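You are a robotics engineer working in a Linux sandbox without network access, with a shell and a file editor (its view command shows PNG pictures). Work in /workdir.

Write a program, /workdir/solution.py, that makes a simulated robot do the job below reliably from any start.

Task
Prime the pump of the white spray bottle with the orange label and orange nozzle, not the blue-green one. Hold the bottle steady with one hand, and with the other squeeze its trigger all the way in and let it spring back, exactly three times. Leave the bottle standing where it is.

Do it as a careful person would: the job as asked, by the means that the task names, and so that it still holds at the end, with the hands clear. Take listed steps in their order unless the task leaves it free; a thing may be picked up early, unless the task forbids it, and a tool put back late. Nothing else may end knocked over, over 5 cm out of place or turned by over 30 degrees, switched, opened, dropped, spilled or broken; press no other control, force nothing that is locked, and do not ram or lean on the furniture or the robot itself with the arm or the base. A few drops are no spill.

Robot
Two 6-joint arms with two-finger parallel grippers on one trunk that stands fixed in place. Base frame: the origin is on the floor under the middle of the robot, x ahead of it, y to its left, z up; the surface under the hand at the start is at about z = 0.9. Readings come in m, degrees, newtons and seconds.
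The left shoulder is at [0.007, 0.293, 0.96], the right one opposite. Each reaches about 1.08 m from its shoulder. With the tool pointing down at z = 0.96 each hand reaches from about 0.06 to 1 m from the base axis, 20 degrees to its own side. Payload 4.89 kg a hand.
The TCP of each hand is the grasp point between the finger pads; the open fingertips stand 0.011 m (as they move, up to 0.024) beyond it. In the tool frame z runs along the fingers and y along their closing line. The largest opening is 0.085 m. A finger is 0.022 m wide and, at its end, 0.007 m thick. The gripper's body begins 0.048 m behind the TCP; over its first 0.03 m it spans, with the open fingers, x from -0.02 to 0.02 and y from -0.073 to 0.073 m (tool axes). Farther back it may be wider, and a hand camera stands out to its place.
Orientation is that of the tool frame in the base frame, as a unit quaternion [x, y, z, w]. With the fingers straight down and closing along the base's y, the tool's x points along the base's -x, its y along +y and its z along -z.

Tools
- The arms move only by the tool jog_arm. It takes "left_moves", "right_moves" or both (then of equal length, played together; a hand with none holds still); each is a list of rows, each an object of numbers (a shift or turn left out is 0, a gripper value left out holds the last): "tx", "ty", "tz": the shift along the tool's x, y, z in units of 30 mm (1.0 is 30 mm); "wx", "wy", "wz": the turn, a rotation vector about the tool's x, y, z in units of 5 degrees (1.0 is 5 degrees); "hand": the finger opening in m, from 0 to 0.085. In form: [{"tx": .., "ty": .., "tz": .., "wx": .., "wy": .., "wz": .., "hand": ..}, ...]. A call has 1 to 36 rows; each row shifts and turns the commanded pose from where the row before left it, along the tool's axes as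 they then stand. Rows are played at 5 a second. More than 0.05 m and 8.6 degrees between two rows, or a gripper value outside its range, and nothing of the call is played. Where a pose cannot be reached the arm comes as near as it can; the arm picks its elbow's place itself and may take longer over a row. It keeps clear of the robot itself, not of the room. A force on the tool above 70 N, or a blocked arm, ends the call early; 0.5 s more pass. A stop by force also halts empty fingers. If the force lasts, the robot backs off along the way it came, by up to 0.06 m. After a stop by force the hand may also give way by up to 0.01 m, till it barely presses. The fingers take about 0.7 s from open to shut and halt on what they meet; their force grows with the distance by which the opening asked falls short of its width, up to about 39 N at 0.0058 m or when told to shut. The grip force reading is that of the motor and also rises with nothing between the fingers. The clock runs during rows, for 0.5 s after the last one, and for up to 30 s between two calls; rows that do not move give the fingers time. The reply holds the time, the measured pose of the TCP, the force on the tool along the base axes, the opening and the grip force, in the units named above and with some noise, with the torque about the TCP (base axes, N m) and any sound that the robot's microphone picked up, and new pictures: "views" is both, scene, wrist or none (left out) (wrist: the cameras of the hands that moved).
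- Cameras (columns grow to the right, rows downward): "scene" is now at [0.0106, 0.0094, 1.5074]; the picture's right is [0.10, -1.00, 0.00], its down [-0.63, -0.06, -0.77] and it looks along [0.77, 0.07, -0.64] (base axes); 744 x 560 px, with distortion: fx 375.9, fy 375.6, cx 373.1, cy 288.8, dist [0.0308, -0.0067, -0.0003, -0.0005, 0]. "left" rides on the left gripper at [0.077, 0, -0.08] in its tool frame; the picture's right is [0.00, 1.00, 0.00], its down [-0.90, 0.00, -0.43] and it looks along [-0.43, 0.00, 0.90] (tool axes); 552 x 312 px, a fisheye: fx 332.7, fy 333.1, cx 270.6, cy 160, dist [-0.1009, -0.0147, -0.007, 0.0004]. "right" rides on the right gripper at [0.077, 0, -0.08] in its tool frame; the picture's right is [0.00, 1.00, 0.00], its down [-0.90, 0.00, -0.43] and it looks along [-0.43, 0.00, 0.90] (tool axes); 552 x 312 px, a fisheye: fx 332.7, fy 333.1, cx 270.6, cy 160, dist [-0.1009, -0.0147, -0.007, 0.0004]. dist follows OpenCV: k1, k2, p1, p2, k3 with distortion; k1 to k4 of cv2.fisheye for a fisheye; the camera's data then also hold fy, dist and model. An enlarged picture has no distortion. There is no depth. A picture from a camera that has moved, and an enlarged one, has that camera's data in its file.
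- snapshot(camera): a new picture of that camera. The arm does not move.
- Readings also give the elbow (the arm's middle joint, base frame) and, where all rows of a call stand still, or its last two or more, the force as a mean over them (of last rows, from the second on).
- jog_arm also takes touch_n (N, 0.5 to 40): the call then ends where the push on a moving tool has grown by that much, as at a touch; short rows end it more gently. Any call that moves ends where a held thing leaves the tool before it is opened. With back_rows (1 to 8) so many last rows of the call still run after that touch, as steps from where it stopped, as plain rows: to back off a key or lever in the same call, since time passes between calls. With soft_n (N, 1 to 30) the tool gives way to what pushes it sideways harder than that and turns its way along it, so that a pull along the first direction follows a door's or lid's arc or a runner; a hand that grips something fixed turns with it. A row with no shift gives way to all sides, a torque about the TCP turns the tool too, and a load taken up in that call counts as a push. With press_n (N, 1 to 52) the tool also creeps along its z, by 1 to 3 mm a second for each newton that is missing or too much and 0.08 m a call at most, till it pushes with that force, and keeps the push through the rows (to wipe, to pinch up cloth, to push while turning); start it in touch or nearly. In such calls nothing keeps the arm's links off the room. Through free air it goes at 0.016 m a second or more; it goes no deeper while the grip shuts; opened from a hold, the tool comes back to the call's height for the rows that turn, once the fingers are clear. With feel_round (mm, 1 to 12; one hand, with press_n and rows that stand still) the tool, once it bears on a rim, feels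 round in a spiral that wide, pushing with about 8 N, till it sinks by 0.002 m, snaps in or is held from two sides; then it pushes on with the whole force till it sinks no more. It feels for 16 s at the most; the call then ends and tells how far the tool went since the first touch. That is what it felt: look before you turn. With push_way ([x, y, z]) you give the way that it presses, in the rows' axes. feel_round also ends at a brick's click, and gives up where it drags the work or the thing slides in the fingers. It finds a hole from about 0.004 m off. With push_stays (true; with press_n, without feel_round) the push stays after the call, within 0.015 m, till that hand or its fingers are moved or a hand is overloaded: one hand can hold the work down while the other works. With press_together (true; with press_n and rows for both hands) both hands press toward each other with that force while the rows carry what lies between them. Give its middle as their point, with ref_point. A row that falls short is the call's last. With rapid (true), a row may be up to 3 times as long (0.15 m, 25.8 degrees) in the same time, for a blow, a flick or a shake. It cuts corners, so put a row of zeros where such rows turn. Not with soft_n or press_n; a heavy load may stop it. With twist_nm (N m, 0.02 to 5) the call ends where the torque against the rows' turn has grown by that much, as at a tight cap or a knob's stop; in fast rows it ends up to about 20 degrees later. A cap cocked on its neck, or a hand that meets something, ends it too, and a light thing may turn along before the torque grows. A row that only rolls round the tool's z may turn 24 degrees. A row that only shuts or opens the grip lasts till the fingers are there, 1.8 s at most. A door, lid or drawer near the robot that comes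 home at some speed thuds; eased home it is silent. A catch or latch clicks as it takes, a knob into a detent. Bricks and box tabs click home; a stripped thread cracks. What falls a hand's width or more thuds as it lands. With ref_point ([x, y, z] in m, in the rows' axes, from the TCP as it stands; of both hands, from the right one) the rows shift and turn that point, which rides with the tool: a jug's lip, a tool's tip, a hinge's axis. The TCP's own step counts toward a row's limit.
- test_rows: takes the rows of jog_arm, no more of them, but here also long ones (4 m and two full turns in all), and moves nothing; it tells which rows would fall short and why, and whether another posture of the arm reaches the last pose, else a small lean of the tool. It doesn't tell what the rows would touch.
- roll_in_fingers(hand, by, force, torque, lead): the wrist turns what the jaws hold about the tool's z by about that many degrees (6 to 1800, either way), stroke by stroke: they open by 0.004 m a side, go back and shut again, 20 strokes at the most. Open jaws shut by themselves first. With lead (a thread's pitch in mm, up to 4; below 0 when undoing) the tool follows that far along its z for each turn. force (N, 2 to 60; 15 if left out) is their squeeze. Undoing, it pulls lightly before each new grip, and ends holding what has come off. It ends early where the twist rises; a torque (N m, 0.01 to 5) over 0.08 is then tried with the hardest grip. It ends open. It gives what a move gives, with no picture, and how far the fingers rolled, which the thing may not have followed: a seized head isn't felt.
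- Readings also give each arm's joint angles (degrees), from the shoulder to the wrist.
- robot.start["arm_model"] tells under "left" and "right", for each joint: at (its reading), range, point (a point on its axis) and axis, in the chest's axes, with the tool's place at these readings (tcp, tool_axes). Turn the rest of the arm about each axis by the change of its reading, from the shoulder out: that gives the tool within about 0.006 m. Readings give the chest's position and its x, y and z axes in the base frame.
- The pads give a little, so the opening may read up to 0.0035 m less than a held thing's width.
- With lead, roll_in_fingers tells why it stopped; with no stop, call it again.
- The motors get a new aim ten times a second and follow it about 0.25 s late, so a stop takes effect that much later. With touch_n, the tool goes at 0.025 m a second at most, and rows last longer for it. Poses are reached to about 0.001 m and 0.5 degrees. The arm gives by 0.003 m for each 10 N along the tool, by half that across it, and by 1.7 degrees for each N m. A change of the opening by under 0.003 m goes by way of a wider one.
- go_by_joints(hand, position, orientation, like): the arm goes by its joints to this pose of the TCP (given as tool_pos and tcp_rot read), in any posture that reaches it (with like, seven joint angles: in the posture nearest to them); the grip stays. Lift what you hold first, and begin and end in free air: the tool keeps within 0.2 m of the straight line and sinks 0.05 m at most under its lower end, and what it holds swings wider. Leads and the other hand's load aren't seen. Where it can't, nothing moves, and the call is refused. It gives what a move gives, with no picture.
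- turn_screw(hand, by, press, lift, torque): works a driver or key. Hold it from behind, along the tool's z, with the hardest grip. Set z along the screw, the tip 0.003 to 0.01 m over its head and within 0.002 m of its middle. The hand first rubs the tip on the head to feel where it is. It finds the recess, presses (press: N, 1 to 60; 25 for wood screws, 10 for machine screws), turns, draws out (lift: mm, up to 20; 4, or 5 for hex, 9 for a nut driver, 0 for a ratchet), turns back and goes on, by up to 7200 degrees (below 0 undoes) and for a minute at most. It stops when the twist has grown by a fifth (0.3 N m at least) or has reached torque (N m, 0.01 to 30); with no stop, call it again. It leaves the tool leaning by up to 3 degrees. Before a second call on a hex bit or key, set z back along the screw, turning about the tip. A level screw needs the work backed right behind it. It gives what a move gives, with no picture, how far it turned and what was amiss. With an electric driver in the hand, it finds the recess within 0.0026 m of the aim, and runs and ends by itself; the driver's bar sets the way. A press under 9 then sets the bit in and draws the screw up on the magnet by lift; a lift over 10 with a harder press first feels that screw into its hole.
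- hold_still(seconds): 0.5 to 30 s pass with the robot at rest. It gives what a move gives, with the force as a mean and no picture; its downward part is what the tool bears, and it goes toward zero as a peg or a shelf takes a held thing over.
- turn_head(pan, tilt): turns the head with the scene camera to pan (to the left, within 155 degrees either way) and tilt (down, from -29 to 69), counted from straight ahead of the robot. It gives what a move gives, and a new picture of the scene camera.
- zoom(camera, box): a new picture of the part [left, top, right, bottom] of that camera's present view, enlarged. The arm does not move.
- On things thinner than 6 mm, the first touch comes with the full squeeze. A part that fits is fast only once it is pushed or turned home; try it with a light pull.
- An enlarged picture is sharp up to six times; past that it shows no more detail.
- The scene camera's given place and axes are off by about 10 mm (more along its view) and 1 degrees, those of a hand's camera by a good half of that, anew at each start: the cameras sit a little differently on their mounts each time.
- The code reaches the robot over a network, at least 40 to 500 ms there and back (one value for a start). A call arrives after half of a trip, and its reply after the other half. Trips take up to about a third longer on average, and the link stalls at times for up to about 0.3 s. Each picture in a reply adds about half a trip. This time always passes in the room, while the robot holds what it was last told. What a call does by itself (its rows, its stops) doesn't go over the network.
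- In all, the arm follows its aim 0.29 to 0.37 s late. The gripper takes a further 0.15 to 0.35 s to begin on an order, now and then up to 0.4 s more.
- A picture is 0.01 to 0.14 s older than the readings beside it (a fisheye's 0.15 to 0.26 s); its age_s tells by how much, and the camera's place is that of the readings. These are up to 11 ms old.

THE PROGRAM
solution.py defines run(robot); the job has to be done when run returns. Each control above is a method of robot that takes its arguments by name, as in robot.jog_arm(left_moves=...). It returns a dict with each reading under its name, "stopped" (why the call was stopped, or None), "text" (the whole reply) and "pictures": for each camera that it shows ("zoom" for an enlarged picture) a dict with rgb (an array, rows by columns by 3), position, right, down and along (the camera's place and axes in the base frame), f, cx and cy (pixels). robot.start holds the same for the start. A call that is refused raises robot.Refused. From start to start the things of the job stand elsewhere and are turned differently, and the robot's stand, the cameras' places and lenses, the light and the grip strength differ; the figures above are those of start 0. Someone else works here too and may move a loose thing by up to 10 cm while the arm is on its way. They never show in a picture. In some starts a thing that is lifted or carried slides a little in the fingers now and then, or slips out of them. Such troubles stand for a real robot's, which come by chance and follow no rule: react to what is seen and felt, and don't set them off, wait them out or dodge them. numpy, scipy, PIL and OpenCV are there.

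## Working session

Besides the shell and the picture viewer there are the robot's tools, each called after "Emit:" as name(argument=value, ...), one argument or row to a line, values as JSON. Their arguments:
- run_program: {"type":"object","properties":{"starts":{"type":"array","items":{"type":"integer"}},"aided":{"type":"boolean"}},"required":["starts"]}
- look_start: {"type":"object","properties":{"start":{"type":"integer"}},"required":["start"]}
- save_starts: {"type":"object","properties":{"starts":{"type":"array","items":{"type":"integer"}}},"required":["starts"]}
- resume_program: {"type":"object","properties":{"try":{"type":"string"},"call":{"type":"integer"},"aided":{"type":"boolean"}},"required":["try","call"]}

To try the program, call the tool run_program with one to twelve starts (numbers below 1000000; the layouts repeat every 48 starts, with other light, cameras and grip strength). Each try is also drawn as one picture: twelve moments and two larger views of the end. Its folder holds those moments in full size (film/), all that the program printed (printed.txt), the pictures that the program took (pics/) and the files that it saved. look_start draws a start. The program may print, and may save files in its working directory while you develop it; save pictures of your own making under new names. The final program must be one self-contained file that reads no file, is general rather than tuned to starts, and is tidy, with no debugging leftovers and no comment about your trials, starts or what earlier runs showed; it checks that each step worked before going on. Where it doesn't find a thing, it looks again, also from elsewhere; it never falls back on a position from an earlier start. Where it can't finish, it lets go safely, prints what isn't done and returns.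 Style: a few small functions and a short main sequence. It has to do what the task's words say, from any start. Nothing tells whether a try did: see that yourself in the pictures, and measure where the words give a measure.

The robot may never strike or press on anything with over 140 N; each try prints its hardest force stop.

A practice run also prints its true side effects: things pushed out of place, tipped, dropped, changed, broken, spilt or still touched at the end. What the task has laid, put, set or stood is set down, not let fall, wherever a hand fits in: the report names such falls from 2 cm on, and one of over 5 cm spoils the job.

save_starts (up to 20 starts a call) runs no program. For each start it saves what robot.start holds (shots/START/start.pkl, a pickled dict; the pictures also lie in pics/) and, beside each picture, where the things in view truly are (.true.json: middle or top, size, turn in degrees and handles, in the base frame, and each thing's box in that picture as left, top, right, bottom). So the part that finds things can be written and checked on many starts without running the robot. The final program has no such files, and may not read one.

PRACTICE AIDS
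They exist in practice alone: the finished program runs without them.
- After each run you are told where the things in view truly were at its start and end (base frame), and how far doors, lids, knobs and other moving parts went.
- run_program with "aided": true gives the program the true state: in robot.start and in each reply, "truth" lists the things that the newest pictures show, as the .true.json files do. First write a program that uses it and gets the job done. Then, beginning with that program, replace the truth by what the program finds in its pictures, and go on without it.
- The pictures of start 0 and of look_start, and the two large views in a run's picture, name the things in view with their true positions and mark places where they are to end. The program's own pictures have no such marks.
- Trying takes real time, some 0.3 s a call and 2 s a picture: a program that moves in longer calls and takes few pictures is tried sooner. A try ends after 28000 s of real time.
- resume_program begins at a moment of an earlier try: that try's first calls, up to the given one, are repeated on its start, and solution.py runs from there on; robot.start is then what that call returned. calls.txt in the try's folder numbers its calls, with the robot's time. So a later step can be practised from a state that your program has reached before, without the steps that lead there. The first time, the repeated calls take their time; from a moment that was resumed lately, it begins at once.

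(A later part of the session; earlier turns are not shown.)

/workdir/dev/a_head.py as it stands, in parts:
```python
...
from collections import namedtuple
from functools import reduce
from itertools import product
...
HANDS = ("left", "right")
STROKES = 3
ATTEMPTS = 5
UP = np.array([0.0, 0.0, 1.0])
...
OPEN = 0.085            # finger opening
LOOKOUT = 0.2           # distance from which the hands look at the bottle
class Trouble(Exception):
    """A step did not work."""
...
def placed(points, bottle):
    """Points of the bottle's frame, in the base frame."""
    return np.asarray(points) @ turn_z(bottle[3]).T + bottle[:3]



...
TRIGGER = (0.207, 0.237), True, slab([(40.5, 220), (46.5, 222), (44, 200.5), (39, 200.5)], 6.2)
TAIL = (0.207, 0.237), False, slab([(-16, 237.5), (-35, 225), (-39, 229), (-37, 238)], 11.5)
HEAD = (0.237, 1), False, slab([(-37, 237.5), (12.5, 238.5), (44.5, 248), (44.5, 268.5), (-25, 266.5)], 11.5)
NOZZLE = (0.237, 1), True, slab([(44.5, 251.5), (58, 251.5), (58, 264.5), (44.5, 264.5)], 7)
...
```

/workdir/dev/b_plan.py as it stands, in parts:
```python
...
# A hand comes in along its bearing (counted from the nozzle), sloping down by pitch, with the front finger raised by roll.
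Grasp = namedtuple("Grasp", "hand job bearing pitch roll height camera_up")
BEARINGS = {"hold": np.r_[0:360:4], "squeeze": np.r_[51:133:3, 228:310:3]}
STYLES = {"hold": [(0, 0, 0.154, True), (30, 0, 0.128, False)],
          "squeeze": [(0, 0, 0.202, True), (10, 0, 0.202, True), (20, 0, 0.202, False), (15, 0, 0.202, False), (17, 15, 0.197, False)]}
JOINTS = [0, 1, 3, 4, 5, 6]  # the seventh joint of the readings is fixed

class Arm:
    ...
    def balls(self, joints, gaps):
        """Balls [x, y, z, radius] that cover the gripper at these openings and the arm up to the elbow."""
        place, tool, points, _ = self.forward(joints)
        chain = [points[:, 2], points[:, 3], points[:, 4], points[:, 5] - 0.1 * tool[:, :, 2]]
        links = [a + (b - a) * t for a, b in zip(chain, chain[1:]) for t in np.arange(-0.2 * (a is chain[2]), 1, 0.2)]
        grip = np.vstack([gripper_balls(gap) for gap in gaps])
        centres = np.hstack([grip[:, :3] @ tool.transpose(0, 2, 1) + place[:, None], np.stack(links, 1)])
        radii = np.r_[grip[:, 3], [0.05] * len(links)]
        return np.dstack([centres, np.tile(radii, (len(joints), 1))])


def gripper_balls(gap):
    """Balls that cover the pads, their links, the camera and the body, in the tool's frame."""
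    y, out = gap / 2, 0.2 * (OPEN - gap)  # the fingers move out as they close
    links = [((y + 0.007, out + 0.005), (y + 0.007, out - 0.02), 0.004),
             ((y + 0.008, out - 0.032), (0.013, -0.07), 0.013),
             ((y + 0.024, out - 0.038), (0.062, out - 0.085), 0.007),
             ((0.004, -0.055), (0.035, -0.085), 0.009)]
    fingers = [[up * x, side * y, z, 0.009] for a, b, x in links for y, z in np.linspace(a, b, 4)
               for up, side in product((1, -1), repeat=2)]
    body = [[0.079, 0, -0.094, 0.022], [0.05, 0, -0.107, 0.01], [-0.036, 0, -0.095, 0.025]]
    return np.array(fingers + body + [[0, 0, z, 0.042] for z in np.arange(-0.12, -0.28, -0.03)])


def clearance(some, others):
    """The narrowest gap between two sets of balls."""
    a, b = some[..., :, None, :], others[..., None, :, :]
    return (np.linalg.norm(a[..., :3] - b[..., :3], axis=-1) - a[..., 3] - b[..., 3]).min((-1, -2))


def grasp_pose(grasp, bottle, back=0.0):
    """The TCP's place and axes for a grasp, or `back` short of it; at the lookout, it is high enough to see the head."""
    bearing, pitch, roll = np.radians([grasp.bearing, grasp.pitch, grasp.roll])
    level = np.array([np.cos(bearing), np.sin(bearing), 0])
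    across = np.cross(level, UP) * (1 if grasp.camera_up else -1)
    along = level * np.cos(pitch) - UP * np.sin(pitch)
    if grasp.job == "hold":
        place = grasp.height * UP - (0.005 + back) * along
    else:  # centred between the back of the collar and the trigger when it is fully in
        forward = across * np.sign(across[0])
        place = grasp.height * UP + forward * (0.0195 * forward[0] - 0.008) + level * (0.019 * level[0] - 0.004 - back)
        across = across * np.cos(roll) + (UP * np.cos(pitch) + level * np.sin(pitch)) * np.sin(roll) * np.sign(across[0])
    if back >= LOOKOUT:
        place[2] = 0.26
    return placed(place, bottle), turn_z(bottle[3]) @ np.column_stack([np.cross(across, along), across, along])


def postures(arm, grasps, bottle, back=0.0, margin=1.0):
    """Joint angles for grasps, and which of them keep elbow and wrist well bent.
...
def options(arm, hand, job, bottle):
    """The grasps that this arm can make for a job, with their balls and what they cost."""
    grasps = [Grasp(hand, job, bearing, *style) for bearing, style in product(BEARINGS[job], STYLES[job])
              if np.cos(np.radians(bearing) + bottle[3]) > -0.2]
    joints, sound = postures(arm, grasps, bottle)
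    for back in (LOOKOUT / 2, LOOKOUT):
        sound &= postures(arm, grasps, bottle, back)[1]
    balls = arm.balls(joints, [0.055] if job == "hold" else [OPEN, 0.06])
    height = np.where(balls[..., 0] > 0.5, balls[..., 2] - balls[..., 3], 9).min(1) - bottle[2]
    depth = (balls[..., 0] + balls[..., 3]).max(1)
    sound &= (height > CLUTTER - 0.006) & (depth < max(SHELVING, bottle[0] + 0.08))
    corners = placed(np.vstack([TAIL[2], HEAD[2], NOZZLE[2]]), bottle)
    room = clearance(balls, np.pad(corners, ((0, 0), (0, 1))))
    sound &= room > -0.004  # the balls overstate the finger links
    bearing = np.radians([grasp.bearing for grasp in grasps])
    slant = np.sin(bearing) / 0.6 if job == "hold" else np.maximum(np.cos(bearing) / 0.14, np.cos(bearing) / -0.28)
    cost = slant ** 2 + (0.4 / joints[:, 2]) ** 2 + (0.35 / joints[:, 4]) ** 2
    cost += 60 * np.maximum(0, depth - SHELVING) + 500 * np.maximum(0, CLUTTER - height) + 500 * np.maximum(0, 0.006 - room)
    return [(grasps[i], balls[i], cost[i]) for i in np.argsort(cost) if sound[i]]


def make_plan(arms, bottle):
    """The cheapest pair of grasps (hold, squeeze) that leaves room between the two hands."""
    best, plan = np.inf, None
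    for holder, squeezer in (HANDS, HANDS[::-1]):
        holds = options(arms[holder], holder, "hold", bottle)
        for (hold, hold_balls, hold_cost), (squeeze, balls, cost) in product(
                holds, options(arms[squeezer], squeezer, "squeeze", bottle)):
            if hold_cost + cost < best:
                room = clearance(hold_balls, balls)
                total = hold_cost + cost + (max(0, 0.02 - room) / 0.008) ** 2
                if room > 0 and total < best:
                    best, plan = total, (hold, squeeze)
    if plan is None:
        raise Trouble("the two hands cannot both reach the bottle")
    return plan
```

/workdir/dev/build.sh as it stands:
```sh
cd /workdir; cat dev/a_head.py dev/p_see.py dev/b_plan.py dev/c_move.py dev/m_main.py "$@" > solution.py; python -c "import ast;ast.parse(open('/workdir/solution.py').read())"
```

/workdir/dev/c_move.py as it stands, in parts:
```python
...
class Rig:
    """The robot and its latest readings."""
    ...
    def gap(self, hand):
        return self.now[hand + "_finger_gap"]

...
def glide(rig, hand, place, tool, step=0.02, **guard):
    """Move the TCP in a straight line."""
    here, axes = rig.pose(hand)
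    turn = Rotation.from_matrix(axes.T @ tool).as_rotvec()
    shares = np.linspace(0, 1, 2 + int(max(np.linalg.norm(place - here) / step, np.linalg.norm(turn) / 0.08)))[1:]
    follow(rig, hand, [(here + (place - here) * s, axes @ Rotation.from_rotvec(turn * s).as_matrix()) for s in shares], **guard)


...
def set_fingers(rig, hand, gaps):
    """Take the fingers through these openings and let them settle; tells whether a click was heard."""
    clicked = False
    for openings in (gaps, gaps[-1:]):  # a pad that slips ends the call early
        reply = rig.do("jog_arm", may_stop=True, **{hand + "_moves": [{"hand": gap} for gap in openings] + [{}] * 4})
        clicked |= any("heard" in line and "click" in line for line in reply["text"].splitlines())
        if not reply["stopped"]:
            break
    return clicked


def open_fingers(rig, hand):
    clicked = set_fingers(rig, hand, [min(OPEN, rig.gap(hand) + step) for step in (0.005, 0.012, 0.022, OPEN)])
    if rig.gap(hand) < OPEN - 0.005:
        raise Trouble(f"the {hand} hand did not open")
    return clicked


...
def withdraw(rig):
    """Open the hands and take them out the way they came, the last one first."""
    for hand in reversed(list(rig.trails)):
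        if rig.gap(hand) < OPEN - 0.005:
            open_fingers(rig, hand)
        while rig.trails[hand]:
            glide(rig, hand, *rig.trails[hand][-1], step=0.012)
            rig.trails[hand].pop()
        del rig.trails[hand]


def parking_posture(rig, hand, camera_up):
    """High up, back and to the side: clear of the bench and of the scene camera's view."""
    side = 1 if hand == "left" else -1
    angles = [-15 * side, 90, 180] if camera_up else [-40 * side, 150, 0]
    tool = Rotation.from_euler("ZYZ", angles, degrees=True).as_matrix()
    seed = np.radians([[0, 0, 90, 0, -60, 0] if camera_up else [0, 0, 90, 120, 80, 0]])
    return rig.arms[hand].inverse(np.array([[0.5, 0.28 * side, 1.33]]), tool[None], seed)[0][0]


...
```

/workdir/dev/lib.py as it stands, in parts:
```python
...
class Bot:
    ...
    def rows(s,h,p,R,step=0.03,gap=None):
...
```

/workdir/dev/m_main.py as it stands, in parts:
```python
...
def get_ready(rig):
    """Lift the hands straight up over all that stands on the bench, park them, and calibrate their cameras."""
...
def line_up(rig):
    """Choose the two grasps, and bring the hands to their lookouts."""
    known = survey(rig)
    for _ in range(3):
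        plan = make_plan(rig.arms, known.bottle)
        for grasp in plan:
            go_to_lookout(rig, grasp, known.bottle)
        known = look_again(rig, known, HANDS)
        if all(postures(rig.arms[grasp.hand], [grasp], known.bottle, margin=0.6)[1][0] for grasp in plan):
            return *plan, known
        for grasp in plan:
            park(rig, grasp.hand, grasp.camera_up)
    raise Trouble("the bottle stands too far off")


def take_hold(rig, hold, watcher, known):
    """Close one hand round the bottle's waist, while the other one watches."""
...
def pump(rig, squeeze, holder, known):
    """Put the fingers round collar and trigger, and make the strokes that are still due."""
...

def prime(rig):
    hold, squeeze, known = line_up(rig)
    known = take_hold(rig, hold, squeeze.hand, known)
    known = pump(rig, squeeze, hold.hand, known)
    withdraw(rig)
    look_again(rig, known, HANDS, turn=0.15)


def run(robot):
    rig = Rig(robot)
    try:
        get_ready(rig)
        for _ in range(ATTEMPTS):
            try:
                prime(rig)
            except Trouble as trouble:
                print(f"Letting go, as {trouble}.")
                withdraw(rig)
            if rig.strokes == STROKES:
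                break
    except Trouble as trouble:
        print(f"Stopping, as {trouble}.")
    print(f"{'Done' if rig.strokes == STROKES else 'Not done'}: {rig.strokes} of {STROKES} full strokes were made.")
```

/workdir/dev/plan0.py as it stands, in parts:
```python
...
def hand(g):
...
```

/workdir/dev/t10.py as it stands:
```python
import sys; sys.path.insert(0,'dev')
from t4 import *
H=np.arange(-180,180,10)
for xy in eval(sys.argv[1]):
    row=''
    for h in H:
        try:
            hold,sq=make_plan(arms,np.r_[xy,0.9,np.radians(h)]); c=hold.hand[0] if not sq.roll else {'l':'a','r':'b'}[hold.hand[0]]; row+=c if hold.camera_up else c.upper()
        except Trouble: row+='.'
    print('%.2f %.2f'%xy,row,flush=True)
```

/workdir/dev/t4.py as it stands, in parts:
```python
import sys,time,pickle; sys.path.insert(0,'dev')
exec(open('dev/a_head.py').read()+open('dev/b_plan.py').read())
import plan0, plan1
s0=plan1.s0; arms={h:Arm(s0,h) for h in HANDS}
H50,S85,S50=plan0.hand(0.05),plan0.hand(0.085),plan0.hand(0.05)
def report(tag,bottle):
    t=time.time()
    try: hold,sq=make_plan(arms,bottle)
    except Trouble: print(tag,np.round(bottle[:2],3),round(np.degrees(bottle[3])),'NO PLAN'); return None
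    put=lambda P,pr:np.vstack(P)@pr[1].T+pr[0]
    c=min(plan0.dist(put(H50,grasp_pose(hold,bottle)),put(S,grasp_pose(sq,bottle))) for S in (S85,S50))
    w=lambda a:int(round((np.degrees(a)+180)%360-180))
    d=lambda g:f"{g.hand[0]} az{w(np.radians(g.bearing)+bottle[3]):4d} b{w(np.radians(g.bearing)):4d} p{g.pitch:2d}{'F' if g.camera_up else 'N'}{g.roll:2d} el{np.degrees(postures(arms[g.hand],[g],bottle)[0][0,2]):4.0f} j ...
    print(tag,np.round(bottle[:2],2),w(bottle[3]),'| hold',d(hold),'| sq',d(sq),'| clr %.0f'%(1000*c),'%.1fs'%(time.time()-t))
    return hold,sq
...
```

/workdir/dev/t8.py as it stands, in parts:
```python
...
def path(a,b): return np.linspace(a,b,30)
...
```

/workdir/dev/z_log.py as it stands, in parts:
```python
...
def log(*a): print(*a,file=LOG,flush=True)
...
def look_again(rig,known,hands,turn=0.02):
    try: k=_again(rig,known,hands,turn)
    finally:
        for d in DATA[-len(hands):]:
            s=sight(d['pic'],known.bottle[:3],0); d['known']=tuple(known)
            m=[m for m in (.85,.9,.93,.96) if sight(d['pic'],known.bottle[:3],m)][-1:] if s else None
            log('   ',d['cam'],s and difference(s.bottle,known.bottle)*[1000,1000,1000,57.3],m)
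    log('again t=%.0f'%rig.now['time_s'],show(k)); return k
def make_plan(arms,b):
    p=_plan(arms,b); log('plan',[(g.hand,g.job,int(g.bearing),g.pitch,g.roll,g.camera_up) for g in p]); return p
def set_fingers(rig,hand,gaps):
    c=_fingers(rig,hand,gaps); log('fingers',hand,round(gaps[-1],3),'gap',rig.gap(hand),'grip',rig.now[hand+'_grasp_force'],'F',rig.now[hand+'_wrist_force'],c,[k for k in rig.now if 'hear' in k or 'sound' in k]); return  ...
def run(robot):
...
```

```bash
cd /workdir && python - <<'E'
p='dev/b_plan.py'; s=open(p).read()
s=s.replace('''    body = [[0.079, 0, -0.094, 0.022], [0.05, 0, -0.107, 0.01], [-0.036, 0, -0.095, 0.025]]
''','''    camera_and_plug = [(0.077, -0.089, 0.016), (0.081, -0.099, 0.016), (-0.044, -0.088, 0.014), (-0.044, -0.105, 0.014)]
    body = [[x, y, z, radius] for x, z, radius in camera_and_plug for y in (-0.007, 0.007)] + [[0.05, 0, -0.107, 0.01]]
''')
s=s.replace('[[0, 0, z, 0.042] for z in np.arange(-0.12, -0.28, -0.03)]','[[0, 0, z, 0.04] for z in np.arange(-0.12, -0.29, -0.027)]')
s=s.replace('''        chain = [points[:, 2], points[:, 3], points[:, 4], points[:, 5] - 0.1 * tool[:, :, 2]]
        links = [a + (b - a) * t for a, b in zip(chain, chain[1:]) for t in np.arange(-0.2 * (a is chain[2]), 1, 0.2)]
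''','''        chain = [points[:, 2], points[:, 3], points[:, 4], points[:, 5] - 0.1 * tool[:, :, 2]]
        links = [a + (b - a) * t for a, b in zip(chain, chain[1:]) for t in np.arange(-0.3, 1, 0.2)]  # housings overhang
''').replace('[0.05] * len(links)','[0.042] * len(links)')
s=s.replace('''STYLES = {"hold": [(0, 0, 0.154, True), (30, 0, 0.128, False)],''','''STYLES = {"hold": [(0, 0, 0.154, True), (0, 0, 0.149, True), (-5, 0, 0.158, True), (28, 0, 0.133, False)],''')
s=s.replace('(0.005 + back) * along','(0.009 + back) * along')
s=s.replace('''    corners = placed(np.vstack([TAIL[2], HEAD[2], NOZZLE[2]]), bottle)
''','''    corners = placed(np.vstack([part[2] for part in (TAIL, HEAD, NOZZLE, TRIGGER)[:4 if job == "hold" else 3]]), bottle)
''')
open(p,'w').write(s)
E
export OMP_NUM_THREADS=1 OPENBLAS_NUM_THREADS=1
sed -i "s/p{g.pitch:2d}/h{g.height:.3f} p{g.pitch:2d}/" dev/t4.py
(python dev/t4.py | tail -36 > dev/plans.txt; python dev/t10.py "[(.91,-.15),(.95,-.2)]" > /tmp/c2) & python dev/t10.py "[(.93,-.12),(.95,-.12),(.97,-.12),(.99,-.12),(1.01,-.12)]"; wait; cat /tmp/c2;  cat dev/plans.txt | cut -c1-170
```

```text
0.93 -0.12 bbbbbbrrllllllllllabrrrrrrrrRalaaaaa
0.95 -0.12 abbbbbrbllllllllllabrrrrrrrrrlalaaaa
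0.97 -0.12 bbbbbbrbLLLlllLLLLAAbrrrrrrrrrlallla
0.99 -0.12 bbbbbbrbbLLLLLLLLLAA..brrrrrrrr.LLLL
1.01 -0.12 .bb.........................rb......
0.91 -0.15 rbbbbbrrlllllllllllrrrrrrrrRRllaaaaa
0.95 -0.20 bbbbr....LLLLLLLLLLA.....rrrrR....LL
0 [ 0.68 -0.05] -1 | hold r az  11 b  12 h0.154 p 0F 0 el 102 j5-104 | sq l az -91 b -90 h0.202 p20N 0 el  84 j5  22 | clr 18 0.9s
1 [ 0.96 -0.12] -52 | hold l az -32 b  20 h0.158 p-5F 0 el  25 j5 -79 | sq r az  38 b  90 h0.202 p20N 0 el  63 j5  55 | clr 13 1.1s
2 [ 0.87 -0.14] 155 | hold l az -37 b 168 h0.154 p 0F 0 el  49 j5 -76 | sq r az  62 b -93 h0.197 p17N15 el  79 j5  29 | clr 12 0.9s
3 [ 0.82 -0.17] -65 | hold l az -53 b  12 h0.154 p 0F 0 el  53 j5 -59 | sq r az  25 b  90 h0.202 p20N 0 el  99 j5  68 | clr 16 1.0s
4 [ 0.63 -0.15] 86 | hold r az  98 b  12 h0.133 p28N 0 el  95 j5  32 | sq l az -13 b -99 h0.202 p 0F 0 el  79 j5-120 | clr 12 4.6s
5 [ 0.73 -0.06] -76 | hold l az -64 b  12 h0.154 p 0F 0 el  79 j5 -38 | sq r az  14 b  90 h0.202 p20N 0 el 105 j5  94 | clr 16 1.0s
6 [ 0.85 -0.02] 122 | hold l az -62 b 176 h0.154 p 0F 0 el  56 j5 -35 | sq r az  32 b -90 h0.197 p17N15 el  82 j5  73 | clr 12 1.0s
7 [ 0.98 -0.13] -173 | hold r az  39 b-148 h0.154 p 0F 0 el  47 j5 -51 | sq l az -50 b 123 h0.197 p17N15 el  19 j5  59 | clr 12 1.2s
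8 [0.7  0.03] -153 | hold r az  35 b-172 h0.154 p 0F 0 el  95 j5 -76 | sq l az -63 b  90 h0.197 p17N15 el 104 j5  36 | clr 12 1.1s
9 [ 0.65 -0.  ] 169 | hold l az -23 b 168 h0.154 p 0F 0 el 104 j5 -93 | sq r az  76 b -93 h0.197 p17N15 el 106 j5  26 | clr 12 0.9s
10 [ 0.89 -0.04] 114 | hold l az -62 b-176 h0.154 p 0F 0 el  41 j5 -37 | sq r az  27 b -87 h0.202 p15N 0 el  77 j5  76 | clr 13 1.4s
11 [ 0.72 -0.08] -163 | hold r az  25 b-172 h0.154 p 0F 0 el 102 j5 -78 | sq l az -73 b  90 h0.197 p17N15 el  88 j5  34 | clr 12 0.9s
12 [ 0.61 -0.1 ] 82 | hold r az  98 b  16 h0.133 p28N 0 el 100 j5  30 | sq l az -17 b -99 h0.202 p 0F 0 el  92 j5-113 | clr 12 5.1s
13 [0.71 0.1 ] 89 | hold r az  65 b -24 h0.154 p 0F 0 el  78 j5 -41 | sq l az -10 b -99 h0.202 p20N 0 el 111 j5  96 | clr 17 5.4s
14 [ 0.83 -0.02] 30 | hold r az  38 b   8 h0.154 p 0F 0 el  77 j5 -63 | sq l az -63 b -93 h0.202 p20N 0 el  73 j5  39 | clr 18 1.3s
15 [ 0.85 -0.2 ] 135 | hold l az -53 b 172 h0.154 p 0F 0 el  38 j5 -60 | sq r az  45 b -90 h0.197 p17N15 el  92 j5  42 | clr 12 0.9s
16 [ 0.84 -0.21] 53 | hold r az  41 b -12 h0.154 p 0F 0 el  85 j5 -40 | sq l az -37 b -90 h0.202 p20N 0 el  53 j5  82 | clr 16 3.9s
17 [ 0.75 -0.05] 155 | hold l az -33 b 172 h0.154 p 0F 0 el  85 j5 -79 | sq r az  65 b -90 h0.197 p17N15 el  96 j5  32 | clr 12 0.9s
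18 [ 0.75 -0.02] -148 | hold r az  40 b-172 h0.154 p 0F 0 el  91 j5 -62 | sq l az -58 b  90 h0.197 p17N15 el  93 j5  46 | clr 12 1.4s
19 [0.66 0.11] -79 | hold l az -99 b -20 h0.133 p28N 0 el  89 j5  31 | sq r az  23 b 102 h0.202 p 0F 0 el  85 j5-102 | clr 13 1.8s
20 [ 1.  -0.1] -88 | hold l az -52 b  36 h0.133 p28N 0 el  15 j5  57 | sq r az  29 b 117 h0.202 p15N 0 el  57 j5  67 | clr 5 1.4s
21 [ 0.67 -0.02] 109 | hold r az 101 b  -8 h0.133 p28N 0 el  84 j5  29 | sq l az   7 b-102 h0.202 p15N 0 el  96 j5 133 | clr 11 4.0s
22 [ 0.79 -0.05] 61 | hold r az  49 b -12 h0.154 p 0F 0 el  83 j5 -46 | sq l az -29 b -90 h0.202 p20N 0 el  85 j5  82 | clr 16 4.6s
23 [ 0.86 -0.04] 13 | hold r az  25 b  12 h0.154 p 0F 0 el  75 j5 -79 | sq l az -77 b -90 h0.202 p20N 0 el  56 j5  28 | clr 18 1.0s
24 [0.72 0.  ] -177 | hold r az  11 b-172 h0.154 p 0F 0 el  90 j5-107 | sq l az -81 b  96 h0.202 p20N 0 el  92 j5  24 | clr 15 0.9s
25 [ 0.73 -0.07] -13 | hold l az -25 b -12 h0.154 p 0F 0 el  84 j5 -93 | sq r az  77 b  90 h0.202 p20N 0 el  92 j5  23 | clr 18 0.8s
26 [ 0.95 -0.11] 12 | hold r az  -4 b -16 h0.149 p 0F 0 el  54 j5-111 | sq l az -63 b -75 h0.197 p17N15 el  18 j5  43 | clr 3 1.1s
27 [ 0.66 -0.05] -134 | hold r az  50 b-176 h0.154 p 0F 0 el 106 j5 -46 | sq l az -44 b  90 h0.197 p17N15 el 107 j5  69 | clr 12 3.2s
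28 [ 0.94 -0.11] 133 | hold l az -47 b-180 h0.154 p 0F 0 el  19 j5 -59 | sq r az  46 b -87 h0.197 p17N15 el  66 j5  48 | clr 12 1.5s
29 [ 0.74 -0.04] -119 | hold r az  53 b 172 h0.154 p 0F 0 el  90 j5 -42 | sq l az -32 b  87 h0.202 p10F 0 el  75 j5 -81 | clr 12 4.2s
30 [ 0.88 -0.14] -53 | hold l az -41 b  12 h0.154 p 0F 0 el  43 j5 -71 | sq r az  37 b  90 h0.202 p20N 0 el  82 j5  55 | clr 16 1.0s
31 [0.76 0.02] -11 | hold l az -23 b -12 h0.154 p 0F 0 el  91 j5 -86 | sq r az  79 b  90 h0.202 p20N 0 el  80 j5  26 | clr 18 0.9s
32 [ 0.78 -0.07] -84 | hold l az -64 b  20 h0.154 p 0F 0 el  67 j5 -38 | sq r az  12 b  96 h0.202 p20N 0 el  97 j5  95 | clr 16 1.2s
33 [0.73 0.02] -172 | hold r az  20 b-168 h0.154 p 0F 0 el  91 j5 -95 | sq l az -79 b  93 h0.197 p17N15 el  93 j5  22 | clr 12 0.9s
34 [ 0.77 -0.04] -59 | hold l az -63 b  -4 h0.154 p 0F 0 el  73 j5 -36 | sq r az  34 b  93 h0.202 p20N 0 el  97 j5  69 | clr 17 1.0s
35 [0.65 0.04] 98 | hold r az  98 b   0 h0.133 p28N 0 el  89 j5  28 | sq l az   2 b -96 h0.202 p20N 0 el 108 j5 121 | clr 11 6.2s
```

```bash
cd /workdir && cat > dev/t16.py <<'E'
import sys; sys.path.insert(0,'dev')
from t4 import *
from scipy.spatial import cKDTree
np.set_printoptions(precision=0,suppress=True,linewidth=170)
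b=np.zeros(4)
def B(g,gaps):
    p,R=grasp_pose(g,b); G=np.vstack([gripper_balls(x) for x in gaps]); return np.c_[G[:,:3]@R.T+p,G[:,3]]
def T(g,gaps):
    p,R=grasp_pose(g,b); return np.vstack([np.vstack(plan0.hand(x)) for x in gaps])@R.T+p
HB=range(-36,45,12)
print(list(HB))
for hs in STYLES['hold'][:3]:
  for sb,ss in [(-75,(17,15,.197,False)),(-63,(17,15,.197,False)),(-75,(17,8,.200,False)),(-75,(15,0,.200,False))]:
    s=Grasp('left','squeeze',sb,*ss); t=cKDTree(T(s,[.085,.06]))
    print(hs,sb,ss,np.array([1000*clearance(B(Grasp('r','hold',hb,*hs),[.055]),B(s,[.085,.06])) for hb in HB]),np.array([1000*t.query(T(Grasp('r','hold',hb,*hs),[.045]))[0].min() for hb in HB]))
E
python dev/t16.py
```

```text
[-36, -24, -12, 0, 12, 24, 36]
(0, 0, 0.154, True) -75 (17, 15, 0.197, False) [-6.  1.  0. -2. -3. -0.  3.] [1. 3. 1. 2. 1. 2. 2.]
(0, 0, 0.154, True) -63 (17, 15, 0.197, False) [-16.  -7.  -0.   2.  -1.  -2.  -2.] [1. 1. 2. 2. 1. 2. 2.]
(0, 0, 0.154, True) -75 (17, 8, 0.2, False) [-16.  -2.   9.   6.   6.   6.  10.] [1. 4. 6. 6. 9. 9. 9.]
(0, 0, 0.154, True) -75 (15, 0, 0.2, False) [-19.  -5.   7.  11.  11.  11.  14.] [ 1.  3. 12. 11. 12. 13. 15.]
(0, 0, 0.149, True) -75 (17, 15, 0.197, False) [-11.   2.   5.   3.   2.   4.   7.] [1. 3. 1. 6. 6. 6. 6.]
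(0, 0, 0.149, True) -63 (17, 15, 0.197, False) [-15. -11.   0.   5.   3.   2.   3.] [0. 1. 2. 3. 3. 6. 6.]
(0, 0, 0.149, True) -75 (17, 8, 0.2, False) [-20.  -5.   7.  11.  11.  11.  15.] [ 1.  3. 10. 11. 13. 14. 13.]
(0, 0, 0.149, True) -75 (15, 0, 0.2, False) [-19.  -6.   5.  13.  16.  16.  19.] [ 1.  3. 13. 16. 17. 18. 19.]
(-5, 0, 0.158, True) -75 (17, 15, 0.197, False) [-9.  1.  1. -1. -4. -1.  2.] [1. 1. 2. 2. 1. 2. 2.]
(-5, 0, 0.158, True) -63 (17, 15, 0.197, False) [-15.  -8.  -1.   1.  -0.  -3.  -3.] [1. 2. 1. 2. 1. 0. 2.]
(-5, 0, 0.158, True) -75 (17, 8, 0.2, False) [-15.   0.   8.   7.   5.   6.   9.] [1. 4. 5. 5. 7. 7. 8.]
(-5, 0, 0.158, True) -75 (15, 0, 0.2, False) [-14.   0.  11.  12.  11.  10.  13.] [ 0.  7. 11.  9. 11. 11. 14.]
```

```bash
cd /workdir && python - <<'E'
p='dev/b_plan.py'; s=open(p).read()
i=s.index('Grasp = namedtuple'); j=s.index('JOINTS =')
s=s[:i]+'''Grasp = namedtuple("Grasp", "hand job bearing pitch roll height camera_up penalty")
BEARINGS = {"hold": np.r_[0:360:4], "squeeze": np.r_[54:133:3, 228:307:3]}
STYLES = {"hold": [(0, 0, 0.154, True, 0),        # level, at the waist
                   (0, 0, 0.149, True, 0),        # more room for the other hand
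                   (-5, 0, 0.158, True, 2),       # a longer reach
                   (28, 0, 0.133, False, 8)],     # the longest reach
          "squeeze": [(20, 0, 0.202, False, 0),   # on the lower half of the trigger, opposite the collar
                      (16, 9, 0.199, False, 1.5),  # ducks under the tail of the head
                      (0, 0, 0.202, True, 0),     # for a bottle near the robot
                      (10, 0, 0.202, True, 0)]}
'''+s[j:]
s=s.replace("cost = slant ** 2 + (0.4","cost = np.array([grasp.penalty for grasp in grasps]) + slant ** 2 + (0.4")
open(p,'w').write(s)
E
export OMP_NUM_THREADS=1 OPENBLAS_NUM_THREADS=1
(python dev/t4.py | tail -36 > dev/plans.txt; python dev/t10.py "[(.91,-.15),(.95,-.2)]" > /tmp/c2) & python dev/t10.py "[(.93,-.12),(.95,-.12),(.97,-.12),(.99,-.12),(1.01,-.12)]"; wait; cat /tmp/c2;  cat dev/plans.txt | grep -vE 'h0.154 p 0F.*p20N.*clr 1[3-9]'| cut -c1-170
```

```text
0.93 -0.12 rrrrrrbrlllllllllllrrrrrrrrrrlllllll
0.95 -0.12 rrrrrrbblllllllllllrrrrrrrrrrrllllll
0.97 -0.12 rrrrrrbbllllllllllllrrrrrrrrrrllllll
0.99 -0.12 rrrrrrbbbLLLLLLLLLLL..brrrrrrrr.LLLL
1.01 -0.12 .bb.........................rb......
0.91 -0.15 rrrrrrrrlllllllllllrrrrrrrrrrlllllll
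0.95 -0.20 rrrrb....LLLLLLLLLLL.....rrrrr....LL
4 [ 0.63 -0.15] 86 | hold r az  34 b -52 h0.154 p 0F 0 el 119 j5 -56 | sq l az -34 b-120 h0.202 p10F 0 el  80 j5 -91 | clr 13 3.0s
10 [ 0.89 -0.04] 114 | hold l az -62 b-176 h0.154 p 0F 0 el  41 j5 -37 | sq r az  24 b -90 h0.202 p10F 0 el  54 j5 -80 | clr 12 1.5s
12 [ 0.61 -0.1 ] 82 | hold r az  38 b -44 h0.154 p 0F 0 el 120 j5 -58 | sq l az -29 b-111 h0.202 p10F 0 el  89 j5 -95 | clr 13 4.6s
20 [ 1.  -0.1] -88 | hold l az -52 b  36 h0.133 p28N 0 el  15 j5  57 | sq r az  26 b 114 h0.202 p20N 0 el  57 j5  71 | clr 2 1.4s
21 [ 0.67 -0.02] 109 | hold l az -59 b-168 h0.154 p 0F 0 el  96 j5 -41 | sq r az  25 b -84 h0.202 p10F 0 el  91 j5 -88 | clr 12 1.5s
29 [ 0.74 -0.04] -119 | hold r az  53 b 172 h0.154 p 0F 0 el  90 j5 -42 | sq l az -32 b  87 h0.202 p10F 0 el  75 j5 -81 | clr 12 3.9s
35 [0.65 0.04] 98 | hold r az  58 b -40 h0.154 p 0F 0 el  97 j5 -45 | sq l az  -7 b-105 h0.202 p10F 0 el  93 j5-111 | clr 14 3.6s
```

```bash
cd /workdir && python - <<'E'
p='dev/b_plan.py'; s=open(p).read()
s=s.replace("place = grasp.height * UP - (0.009 + back) * along","place = (grasp.height + back * max(0, np.sin(pitch))) * UP - (0.009 + back) * level")
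s=s.replace("if room > 0 and total < best:","if room > -0.002 and total < best:")
s=s.replace("(28, 0, 0.133, False, 8)","(28, 0, 0.135, False, 8)")
open(p,'w').write(s)
E
cat dev/t8.py; python dev/t4.py | grep '^20 '
```

```text
import sys; sys.path.insert(0,'dev')
from t4 import *
exec(open('dev/c_move.py').read())
class R: pass
rig=R(); rig.arms=arms
def path(a,b): return np.linspace(a,b,30)
def check(tag,h,J,b,other):
    B=arms[h].balls(J,[OPEN])
    bottle=np.array([[*b[:2],b[2]+z,r] for z,r in ((0.05,0.055),(0.12,0.05),(0.18,0.02),(0.24,0.06))])
    over=B[...,0]>0.45
    low=np.where(over,B[...,2]-B[...,3],9).min()-0.9
    deep=np.where(B[...,2]-B[...,3]<1.21,B[...,0]+B[...,3],0).max()
    oth=clearance(B,arms['right' if h=='left' else 'left'].balls(other[None],[OPEN])).min()
    return f'{tag} low {low:.2f} deep {deep:.2f} bot {clearance(B,bottle).min():.2f} oth {oth:.2f}'
if __name__=='__main__':
  for s,o,noz,j in plan1.layouts():
    b=np.r_[o,np.radians(noz)]
    try: hold,sq=make_plan(arms,b)
    except Trouble: continue
    Lk={g.hand:postures(arms[g.hand],[g],b,LOOKOUT)[0][0] for g in (hold,sq)}
    print(s,check('H',hold.hand,path(parking_posture(rig,hold.hand,hold.camera_up),Lk[hold.hand]),b,parking_posture(rig,sq.hand,False)),'|',check('S',sq.hand,path(parking_posture(rig,sq.hand,sq.camera_up),Lk[sq.hand]),b,Lk[hold.hand]))
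  for up in (False,True): print([np.degrees(parking_posture(rig,h,up)).round() for h in HANDS])
20 [ 1.  -0.1] -88 | hold l az -52 b  36 h0.135 p28N 0 el  16 j5  57 | sq r az  26 b 114 h0.202 p20N 0 el  57 j5  71 | clr 2 1.4s
```

```bash
cd /workdir && cat > dev/t8.py <<'E'
import sys; sys.path.insert(0,'dev')
from t4 import *
exec(open('dev/c_move.py').read())
class R: pass
rig=R(); rig.arms=arms
def check(h,J,b,others):
    B=arms[h].balls(J,[OPEN])
    bottle=np.array([[*b[:2],b[2]+z,r] for z,r in ((0.05,0.055),(0.12,0.05),(0.18,0.02),(0.24,0.06))])
    low=np.where(B[...,0]>0.45,B[...,2]-B[...,3],9).min()-0.9
    deep=np.where(B[...,2]-B[...,3]<1.21,B[...,0]+B[...,3],0).max()-max(1.0,b[0]+.08)
    side=np.where((B[...,2]-B[...,3]<1.19)&(B[...,0]>.6),B[...,1]+B[...,3],0).max()
    oth=min(clearance(B,arms['right' if h=='left' else 'left'].balls(o[None],[OPEN])).min() for o in others)
    return low,-deep,clearance(B,bottle).min(),oth,0.7-side
rng=np.random.default_rng(int(sys.argv[1])); rows=[]
for k in range(int(sys.argv[2])):
    x=rng.uniform(0.56,1.0); b=np.r_[x,rng.uniform(-0.22,0.12 if x<.85 else -0.02),.9,rng.uniform(-np.pi,np.pi)]
    try: hold,sq=make_plan(arms,b)
    except Trouble: print('no plan',b[:2].round(2),round(np.degrees(b[3]))); continue
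    Lk={g.hand:postures(arms[g.hand],[g],b,LOOKOUT)[0][0] for g in (hold,sq)}
    r=[check(g.hand,np.linspace(parking_posture(rig,g.hand,g.camera_up),Lk[g.hand],30),b,[Lk[o.hand],parking_posture(rig,o.hand,False),parking_posture(rig,o.hand,True)]) for g,o in ((hold,sq),(sq,hold))]
    rows.append(np.min(r,0))
    if (rows[-1]<[.1,0,.1,.04,0]).any(): print(b[:2].round(2),round(np.degrees(b[3])),np.round(r,2).tolist(),hold[:4],sq[2:4])
print('low,deep,bottle,other,side',np.min(rows,0).round(3))
E
export OMP_NUM_THREADS=1 OPENBLAS_NUM_THREADS=1
python dev/t8.py 1 110 > /tmp/c2 & python dev/t8.py 2 110; wait; cat /tmp/c2
```

```text
[ 0.68 -0.12] 113 [[0.2, 0.35, 0.14, 0.19, 0.48], [0.25, 0.41, 0.1, 0.19, 0.7]] ('left', 'hold', np.int64(180), 0) (np.int64(270), 20)
[ 0.6  -0.02] 82 [[0.24, 0.46, 0.14, 0.15, 0.7], [0.25, 0.43, 0.08, 0.15, 0.7]] ('right', 'hold', np.int64(328), 0) (np.int64(255), 20)
[ 0.64 -0.2 ] -81 [[0.2, 0.37, 0.14, 0.17, 0.56], [0.25, 0.46, 0.08, 0.16, 0.7]] ('left', 'hold', np.int64(12), 0) (np.int64(90), 20)
[ 0.6  -0.07] -4 [[0.28, 0.5, 0.09, 0.23, 0.7], [0.2, 0.29, 0.13, 0.24, 0.34]] ('right', 'hold', np.int64(12), 0) (np.int64(270), 20)
[ 0.57 -0.12] -176 [[0.31, 0.55, 0.09, 0.2, 0.7], [0.2, 0.38, 0.13, 0.21, 0.52]] ('right', 'hold', np.int64(188), 0) (np.int64(90), 20)
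[ 0.65 -0.07] -71 [[0.2, 0.4, 0.14, 0.17, 0.7], [0.25, 0.42, 0.09, 0.17, 0.7]] ('left', 'hold', np.int64(12), 0) (np.int64(90), 20)
no plan [ 0.98 -0.21] -105
no plan [ 0.99 -0.21] 138
no plan [ 0.98 -0.17] 51
no plan [ 0.99 -0.17] -87
no plan [ 0.98 -0.19] 6
no plan [ 0.98 -0.22] 104
no plan [ 0.99 -0.15] 62
[ 0.58 -0.01] -3 [[0.28, 0.5, 0.06, 0.19, 0.7], [0.2, 0.34, 0.13, 0.19, 0.7]] ('left', 'hold', np.int64(0), 0) (np.int64(90), 20)
[ 0.57 -0.11] 100 [[0.2, 0.43, 0.14, 0.17, 0.7], [0.31, 0.54, 0.1, 0.17, 0.7]] ('left', 'hold', np.int64(192), 0) (np.int64(276), 10)
[ 0.58 -0.04] -87 [[0.24, 0.45, 0.14, 0.16, 0.7], [0.26, 0.46, 0.05, 0.15, 0.7]] ('left', 'hold', np.int64(28), 0) (np.int64(102), 20)
[0.61 0.06] 67 [[0.21, 0.44, 0.14, 0.17, 0.7], [0.25, 0.44, 0.08, 0.17, 0.7]] ('right', 'hold', np.int64(348), 0) (np.int64(270), 20)
[ 0.71 -0.09] -92 [[0.2, 0.32, 0.14, 0.16, 0.46], [0.25, 0.39, 0.09, 0.15, 0.7]] ('left', 'hold', np.int64(28), 0) (np.int64(102), 20)
low,deep,bottle,other,side [0.179 0.097 0.053 0.093 0.184]
[0.57 0.04] 14 [[0.29, 0.51, 0.08, 0.2, 0.7], [0.2, 0.4, 0.13, 0.2, 0.7]] ('right', 'hold', np.int64(0), 0) (np.int64(270), 20)
[ 0.58 -0.04] -15 [[0.28, 0.5, 0.09, 0.2, 0.7], [0.2, 0.4, 0.13, 0.2, 0.7]] ('left', 'hold', np.int64(0), 0) (np.int64(90), 20)
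[ 0.59 -0.  ] 127 [[0.24, 0.46, 0.14, 0.19, 0.7], [0.25, 0.44, 0.1, 0.19, 0.7]] ('left', 'hold', np.int64(180), 0) (np.int64(270), 20)
[0.63 0.06] 66 [[0.2, 0.43, 0.14, 0.17, 0.7], [0.25, 0.44, 0.09, 0.17, 0.7]] ('right', 'hold', np.int64(348), 0) (np.int64(270), 20)
no plan [ 0.98 -0.19] -6
no plan [ 1.   -0.17] -88
[ 0.59 -0.13] 95 [[0.2, 0.41, 0.14, 0.15, 0.7], [0.29, 0.52, 0.09, 0.14, 0.7]] ('left', 'hold', np.int64(196), 0) (np.int64(273), 0)
[ 0.61 -0.15] -78 [[0.2, 0.41, 0.14, 0.17, 0.7], [0.26, 0.47, 0.07, 0.16, 0.7]] ('left', 'hold', np.int64(12), 0) (np.int64(90), 20)
[ 0.64 -0.09] -97 [[0.2, 0.39, 0.14, 0.15, 0.54], [0.25, 0.43, 0.07, 0.15, 0.7]] ('left', 'hold', np.int64(32), 0) (np.int64(105), 20)
[0.65 0.12] 93 [[0.2, 0.37, 0.14, 0.16, 0.7], [0.25, 0.43, 0.06, 0.15, 0.7]] ('right', 'hold', np.int64(336), 0) (np.int64(261), 20)
no plan [ 0.96 -0.22] -71
no plan [ 1.   -0.17] 126
[0.59 0.11] 14 [[0.27, 0.49, 0.08, 0.18, 0.7], [0.2, 0.38, 0.12, 0.16, 0.32]] ('right', 'hold', np.int64(356), 0) (np.int64(270), 20)
[ 0.58 -0.16] -111 [[0.2, 0.41, 0.14, 0.13, 0.7], [0.28, 0.51, 0.06, 0.12, 0.7]] ('left', 'hold', np.int64(40), 0) (np.int64(105), 10)
[ 0.57 -0.2 ] 167 [[0.31, 0.54, 0.07, 0.17, 0.7], [0.2, 0.32, 0.13, 0.2, 0.47]] ('right', 'hold', np.int64(188), 0) (np.int64(93), 20)
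[ 0.59 -0.2 ] -104 [[0.2, 0.39, 0.14, 0.16, 0.63], [0.26, 0.48, 0.05, 0.12, 0.7]] ('left', 'hold', np.int64(28), 0) (np.int64(102), 20)
[0.62 0.11] -179 [[0.27, 0.5, 0.1, 0.19, 0.7], [0.2, 0.34, 0.14, 0.2, 0.7]] ('left', 'hold', np.int64(172), 0) (np.int64(264), 20)
[ 0.58 -0.2 ] -151 [[0.29, 0.5, 0.04, 0.06, 0.7], [0.2, 0.31, 0.09, 0.12, 0.7]] ('left', 'hold', np.int64(156), 0) (np.int64(252), 20)
low,deep,bottle,other,side [0.16  0.036 0.041 0.059 0.121]
```

```bash
cd /workdir && python - <<'E'
p='dev/b_plan.py'; s=open(p).read()
s=s.replace('''    if plan is None:
        raise Trouble("the two hands cannot both reach the bottle")
    return plan''','''    return plan''').replace('''that leaves room between the two hands."""''','''that leaves room between the two hands, if there is one."""''')
open(p,'w').write(s)

p='dev/c_move.py'; s=open(p).read()
s=s.replace('''any("heard" in line and "click" in line for line in reply["text"].splitlines())''','''"click" in str(reply.get("heard"))''')
s=s.replace('''    clicked = set_fingers(rig, hand, [min(OPEN, rig.gap(hand) + step) for step in (0.005, 0.012, 0.022, OPEN)])
    if rig.gap(hand) < OPEN - 0.005:
        raise Trouble(f"the {hand} hand did not open")
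    return clicked
''','''    if rig.gap(hand) < OPEN - 0.003:
        set_fingers(rig, hand, [min(OPEN, rig.gap(hand) + step) for step in (0.005, 0.012, 0.022, OPEN)])
    if rig.gap(hand) < OPEN - 0.008:
        raise Trouble(f"the {hand} hand did not open")
''')
i=s.index('    for hand in reversed(list(rig.trails))'); j=s.index('def parking_posture')
s=s[:i]+'''    while rig.trails:
        hand, trail = rig.trails.popitem()
        open_fingers(rig, hand)
        for pose in reversed(trail):
            glide(rig, hand, *pose, step=0.012)


'''+s[j:]
open(p,'w').write(s)

p='dev/m_main.py'; s=open(p).read()
s=s.replace('''        plan = make_plan(rig.arms, known.bottle)
''','''        plan = make_plan(rig.arms, known.bottle) or make_plan(rig.arms, known.bottle - [0.008, 0, 0, 0])  # it may be nearer
        if not plan:
            break
''').replace('"the bottle stands too far off"','"the two hands cannot both reach the bottle"')
i=s.index('def prime(rig)')
s=s[:i]+'''def prime(rig):
    """Make the strokes; where a step fails, let go and begin again from finding the bottle."""
    for attempt in range(1, ATTEMPTS + 1):
        try:
            hold, squeeze, known = line_up(rig)
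            known = take_hold(rig, hold, squeeze.hand, known)
            return pump(rig, squeeze, hold.hand, known)
        except Trouble as trouble:
            if attempt == ATTEMPTS or rig.strokes == STROKES:
                raise
            print(f"Beginning again: {trouble}.")
            withdraw(rig)


def run(robot):
    rig = Rig(robot)
    try:
        get_ready(rig)
        known = prime(rig)
        withdraw(rig)
        look_again(rig, known, HANDS, turn=0.15)
        print(f"Done: {STROKES} full strokes, and the bottle stands in its place.")
    except Trouble as trouble:
        while rig.trails:
            with suppress(Trouble):
                withdraw(rig)
        print(f"Not finished: {trouble}. {rig.strokes} of the {STROKES} strokes were made.")
'''
open(p,'w').write(s)
p='dev/a_head.py'; s=open(p).read()
s=s.replace('from functools import','from contextlib import suppress\nfrom functools import')
open(p,'w').write(s)
p='dev/z_log.py'; s=open(p).read()
s=s.replace("log('plan',[(g.hand,g.job,int(g.bearing),g.pitch,g.roll,g.camera_up) for g in p])","log('plan',p and [(g.hand,g.job,int(g.bearing),g.pitch,g.roll,g.height,g.camera_up) for g in p])").replace(",[k for k in rig.now if 'hear' in k or 'sound' in k])",")")
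open(p,'w').write(s)
p='dev/t4.py'; s=open(p).read()
s=s.replace("import plan0, plan1","""import plan0, plan1
_mp=make_plan
def make_plan(a,b):
    p=_mp(a,b)
    if not p: raise Trouble()
    return p""")
open(p,'w').write(s)
E
sh dev/build.sh dev/z_log.py; grep -n "plan'" dev/z_log.py
```

```text
28:    p=_plan(arms,b); log('plan',p and [(g.hand,g.job,int(g.bearing),g.pitch,g.roll,g.height,g.camera_up) for g in p]); return p
```

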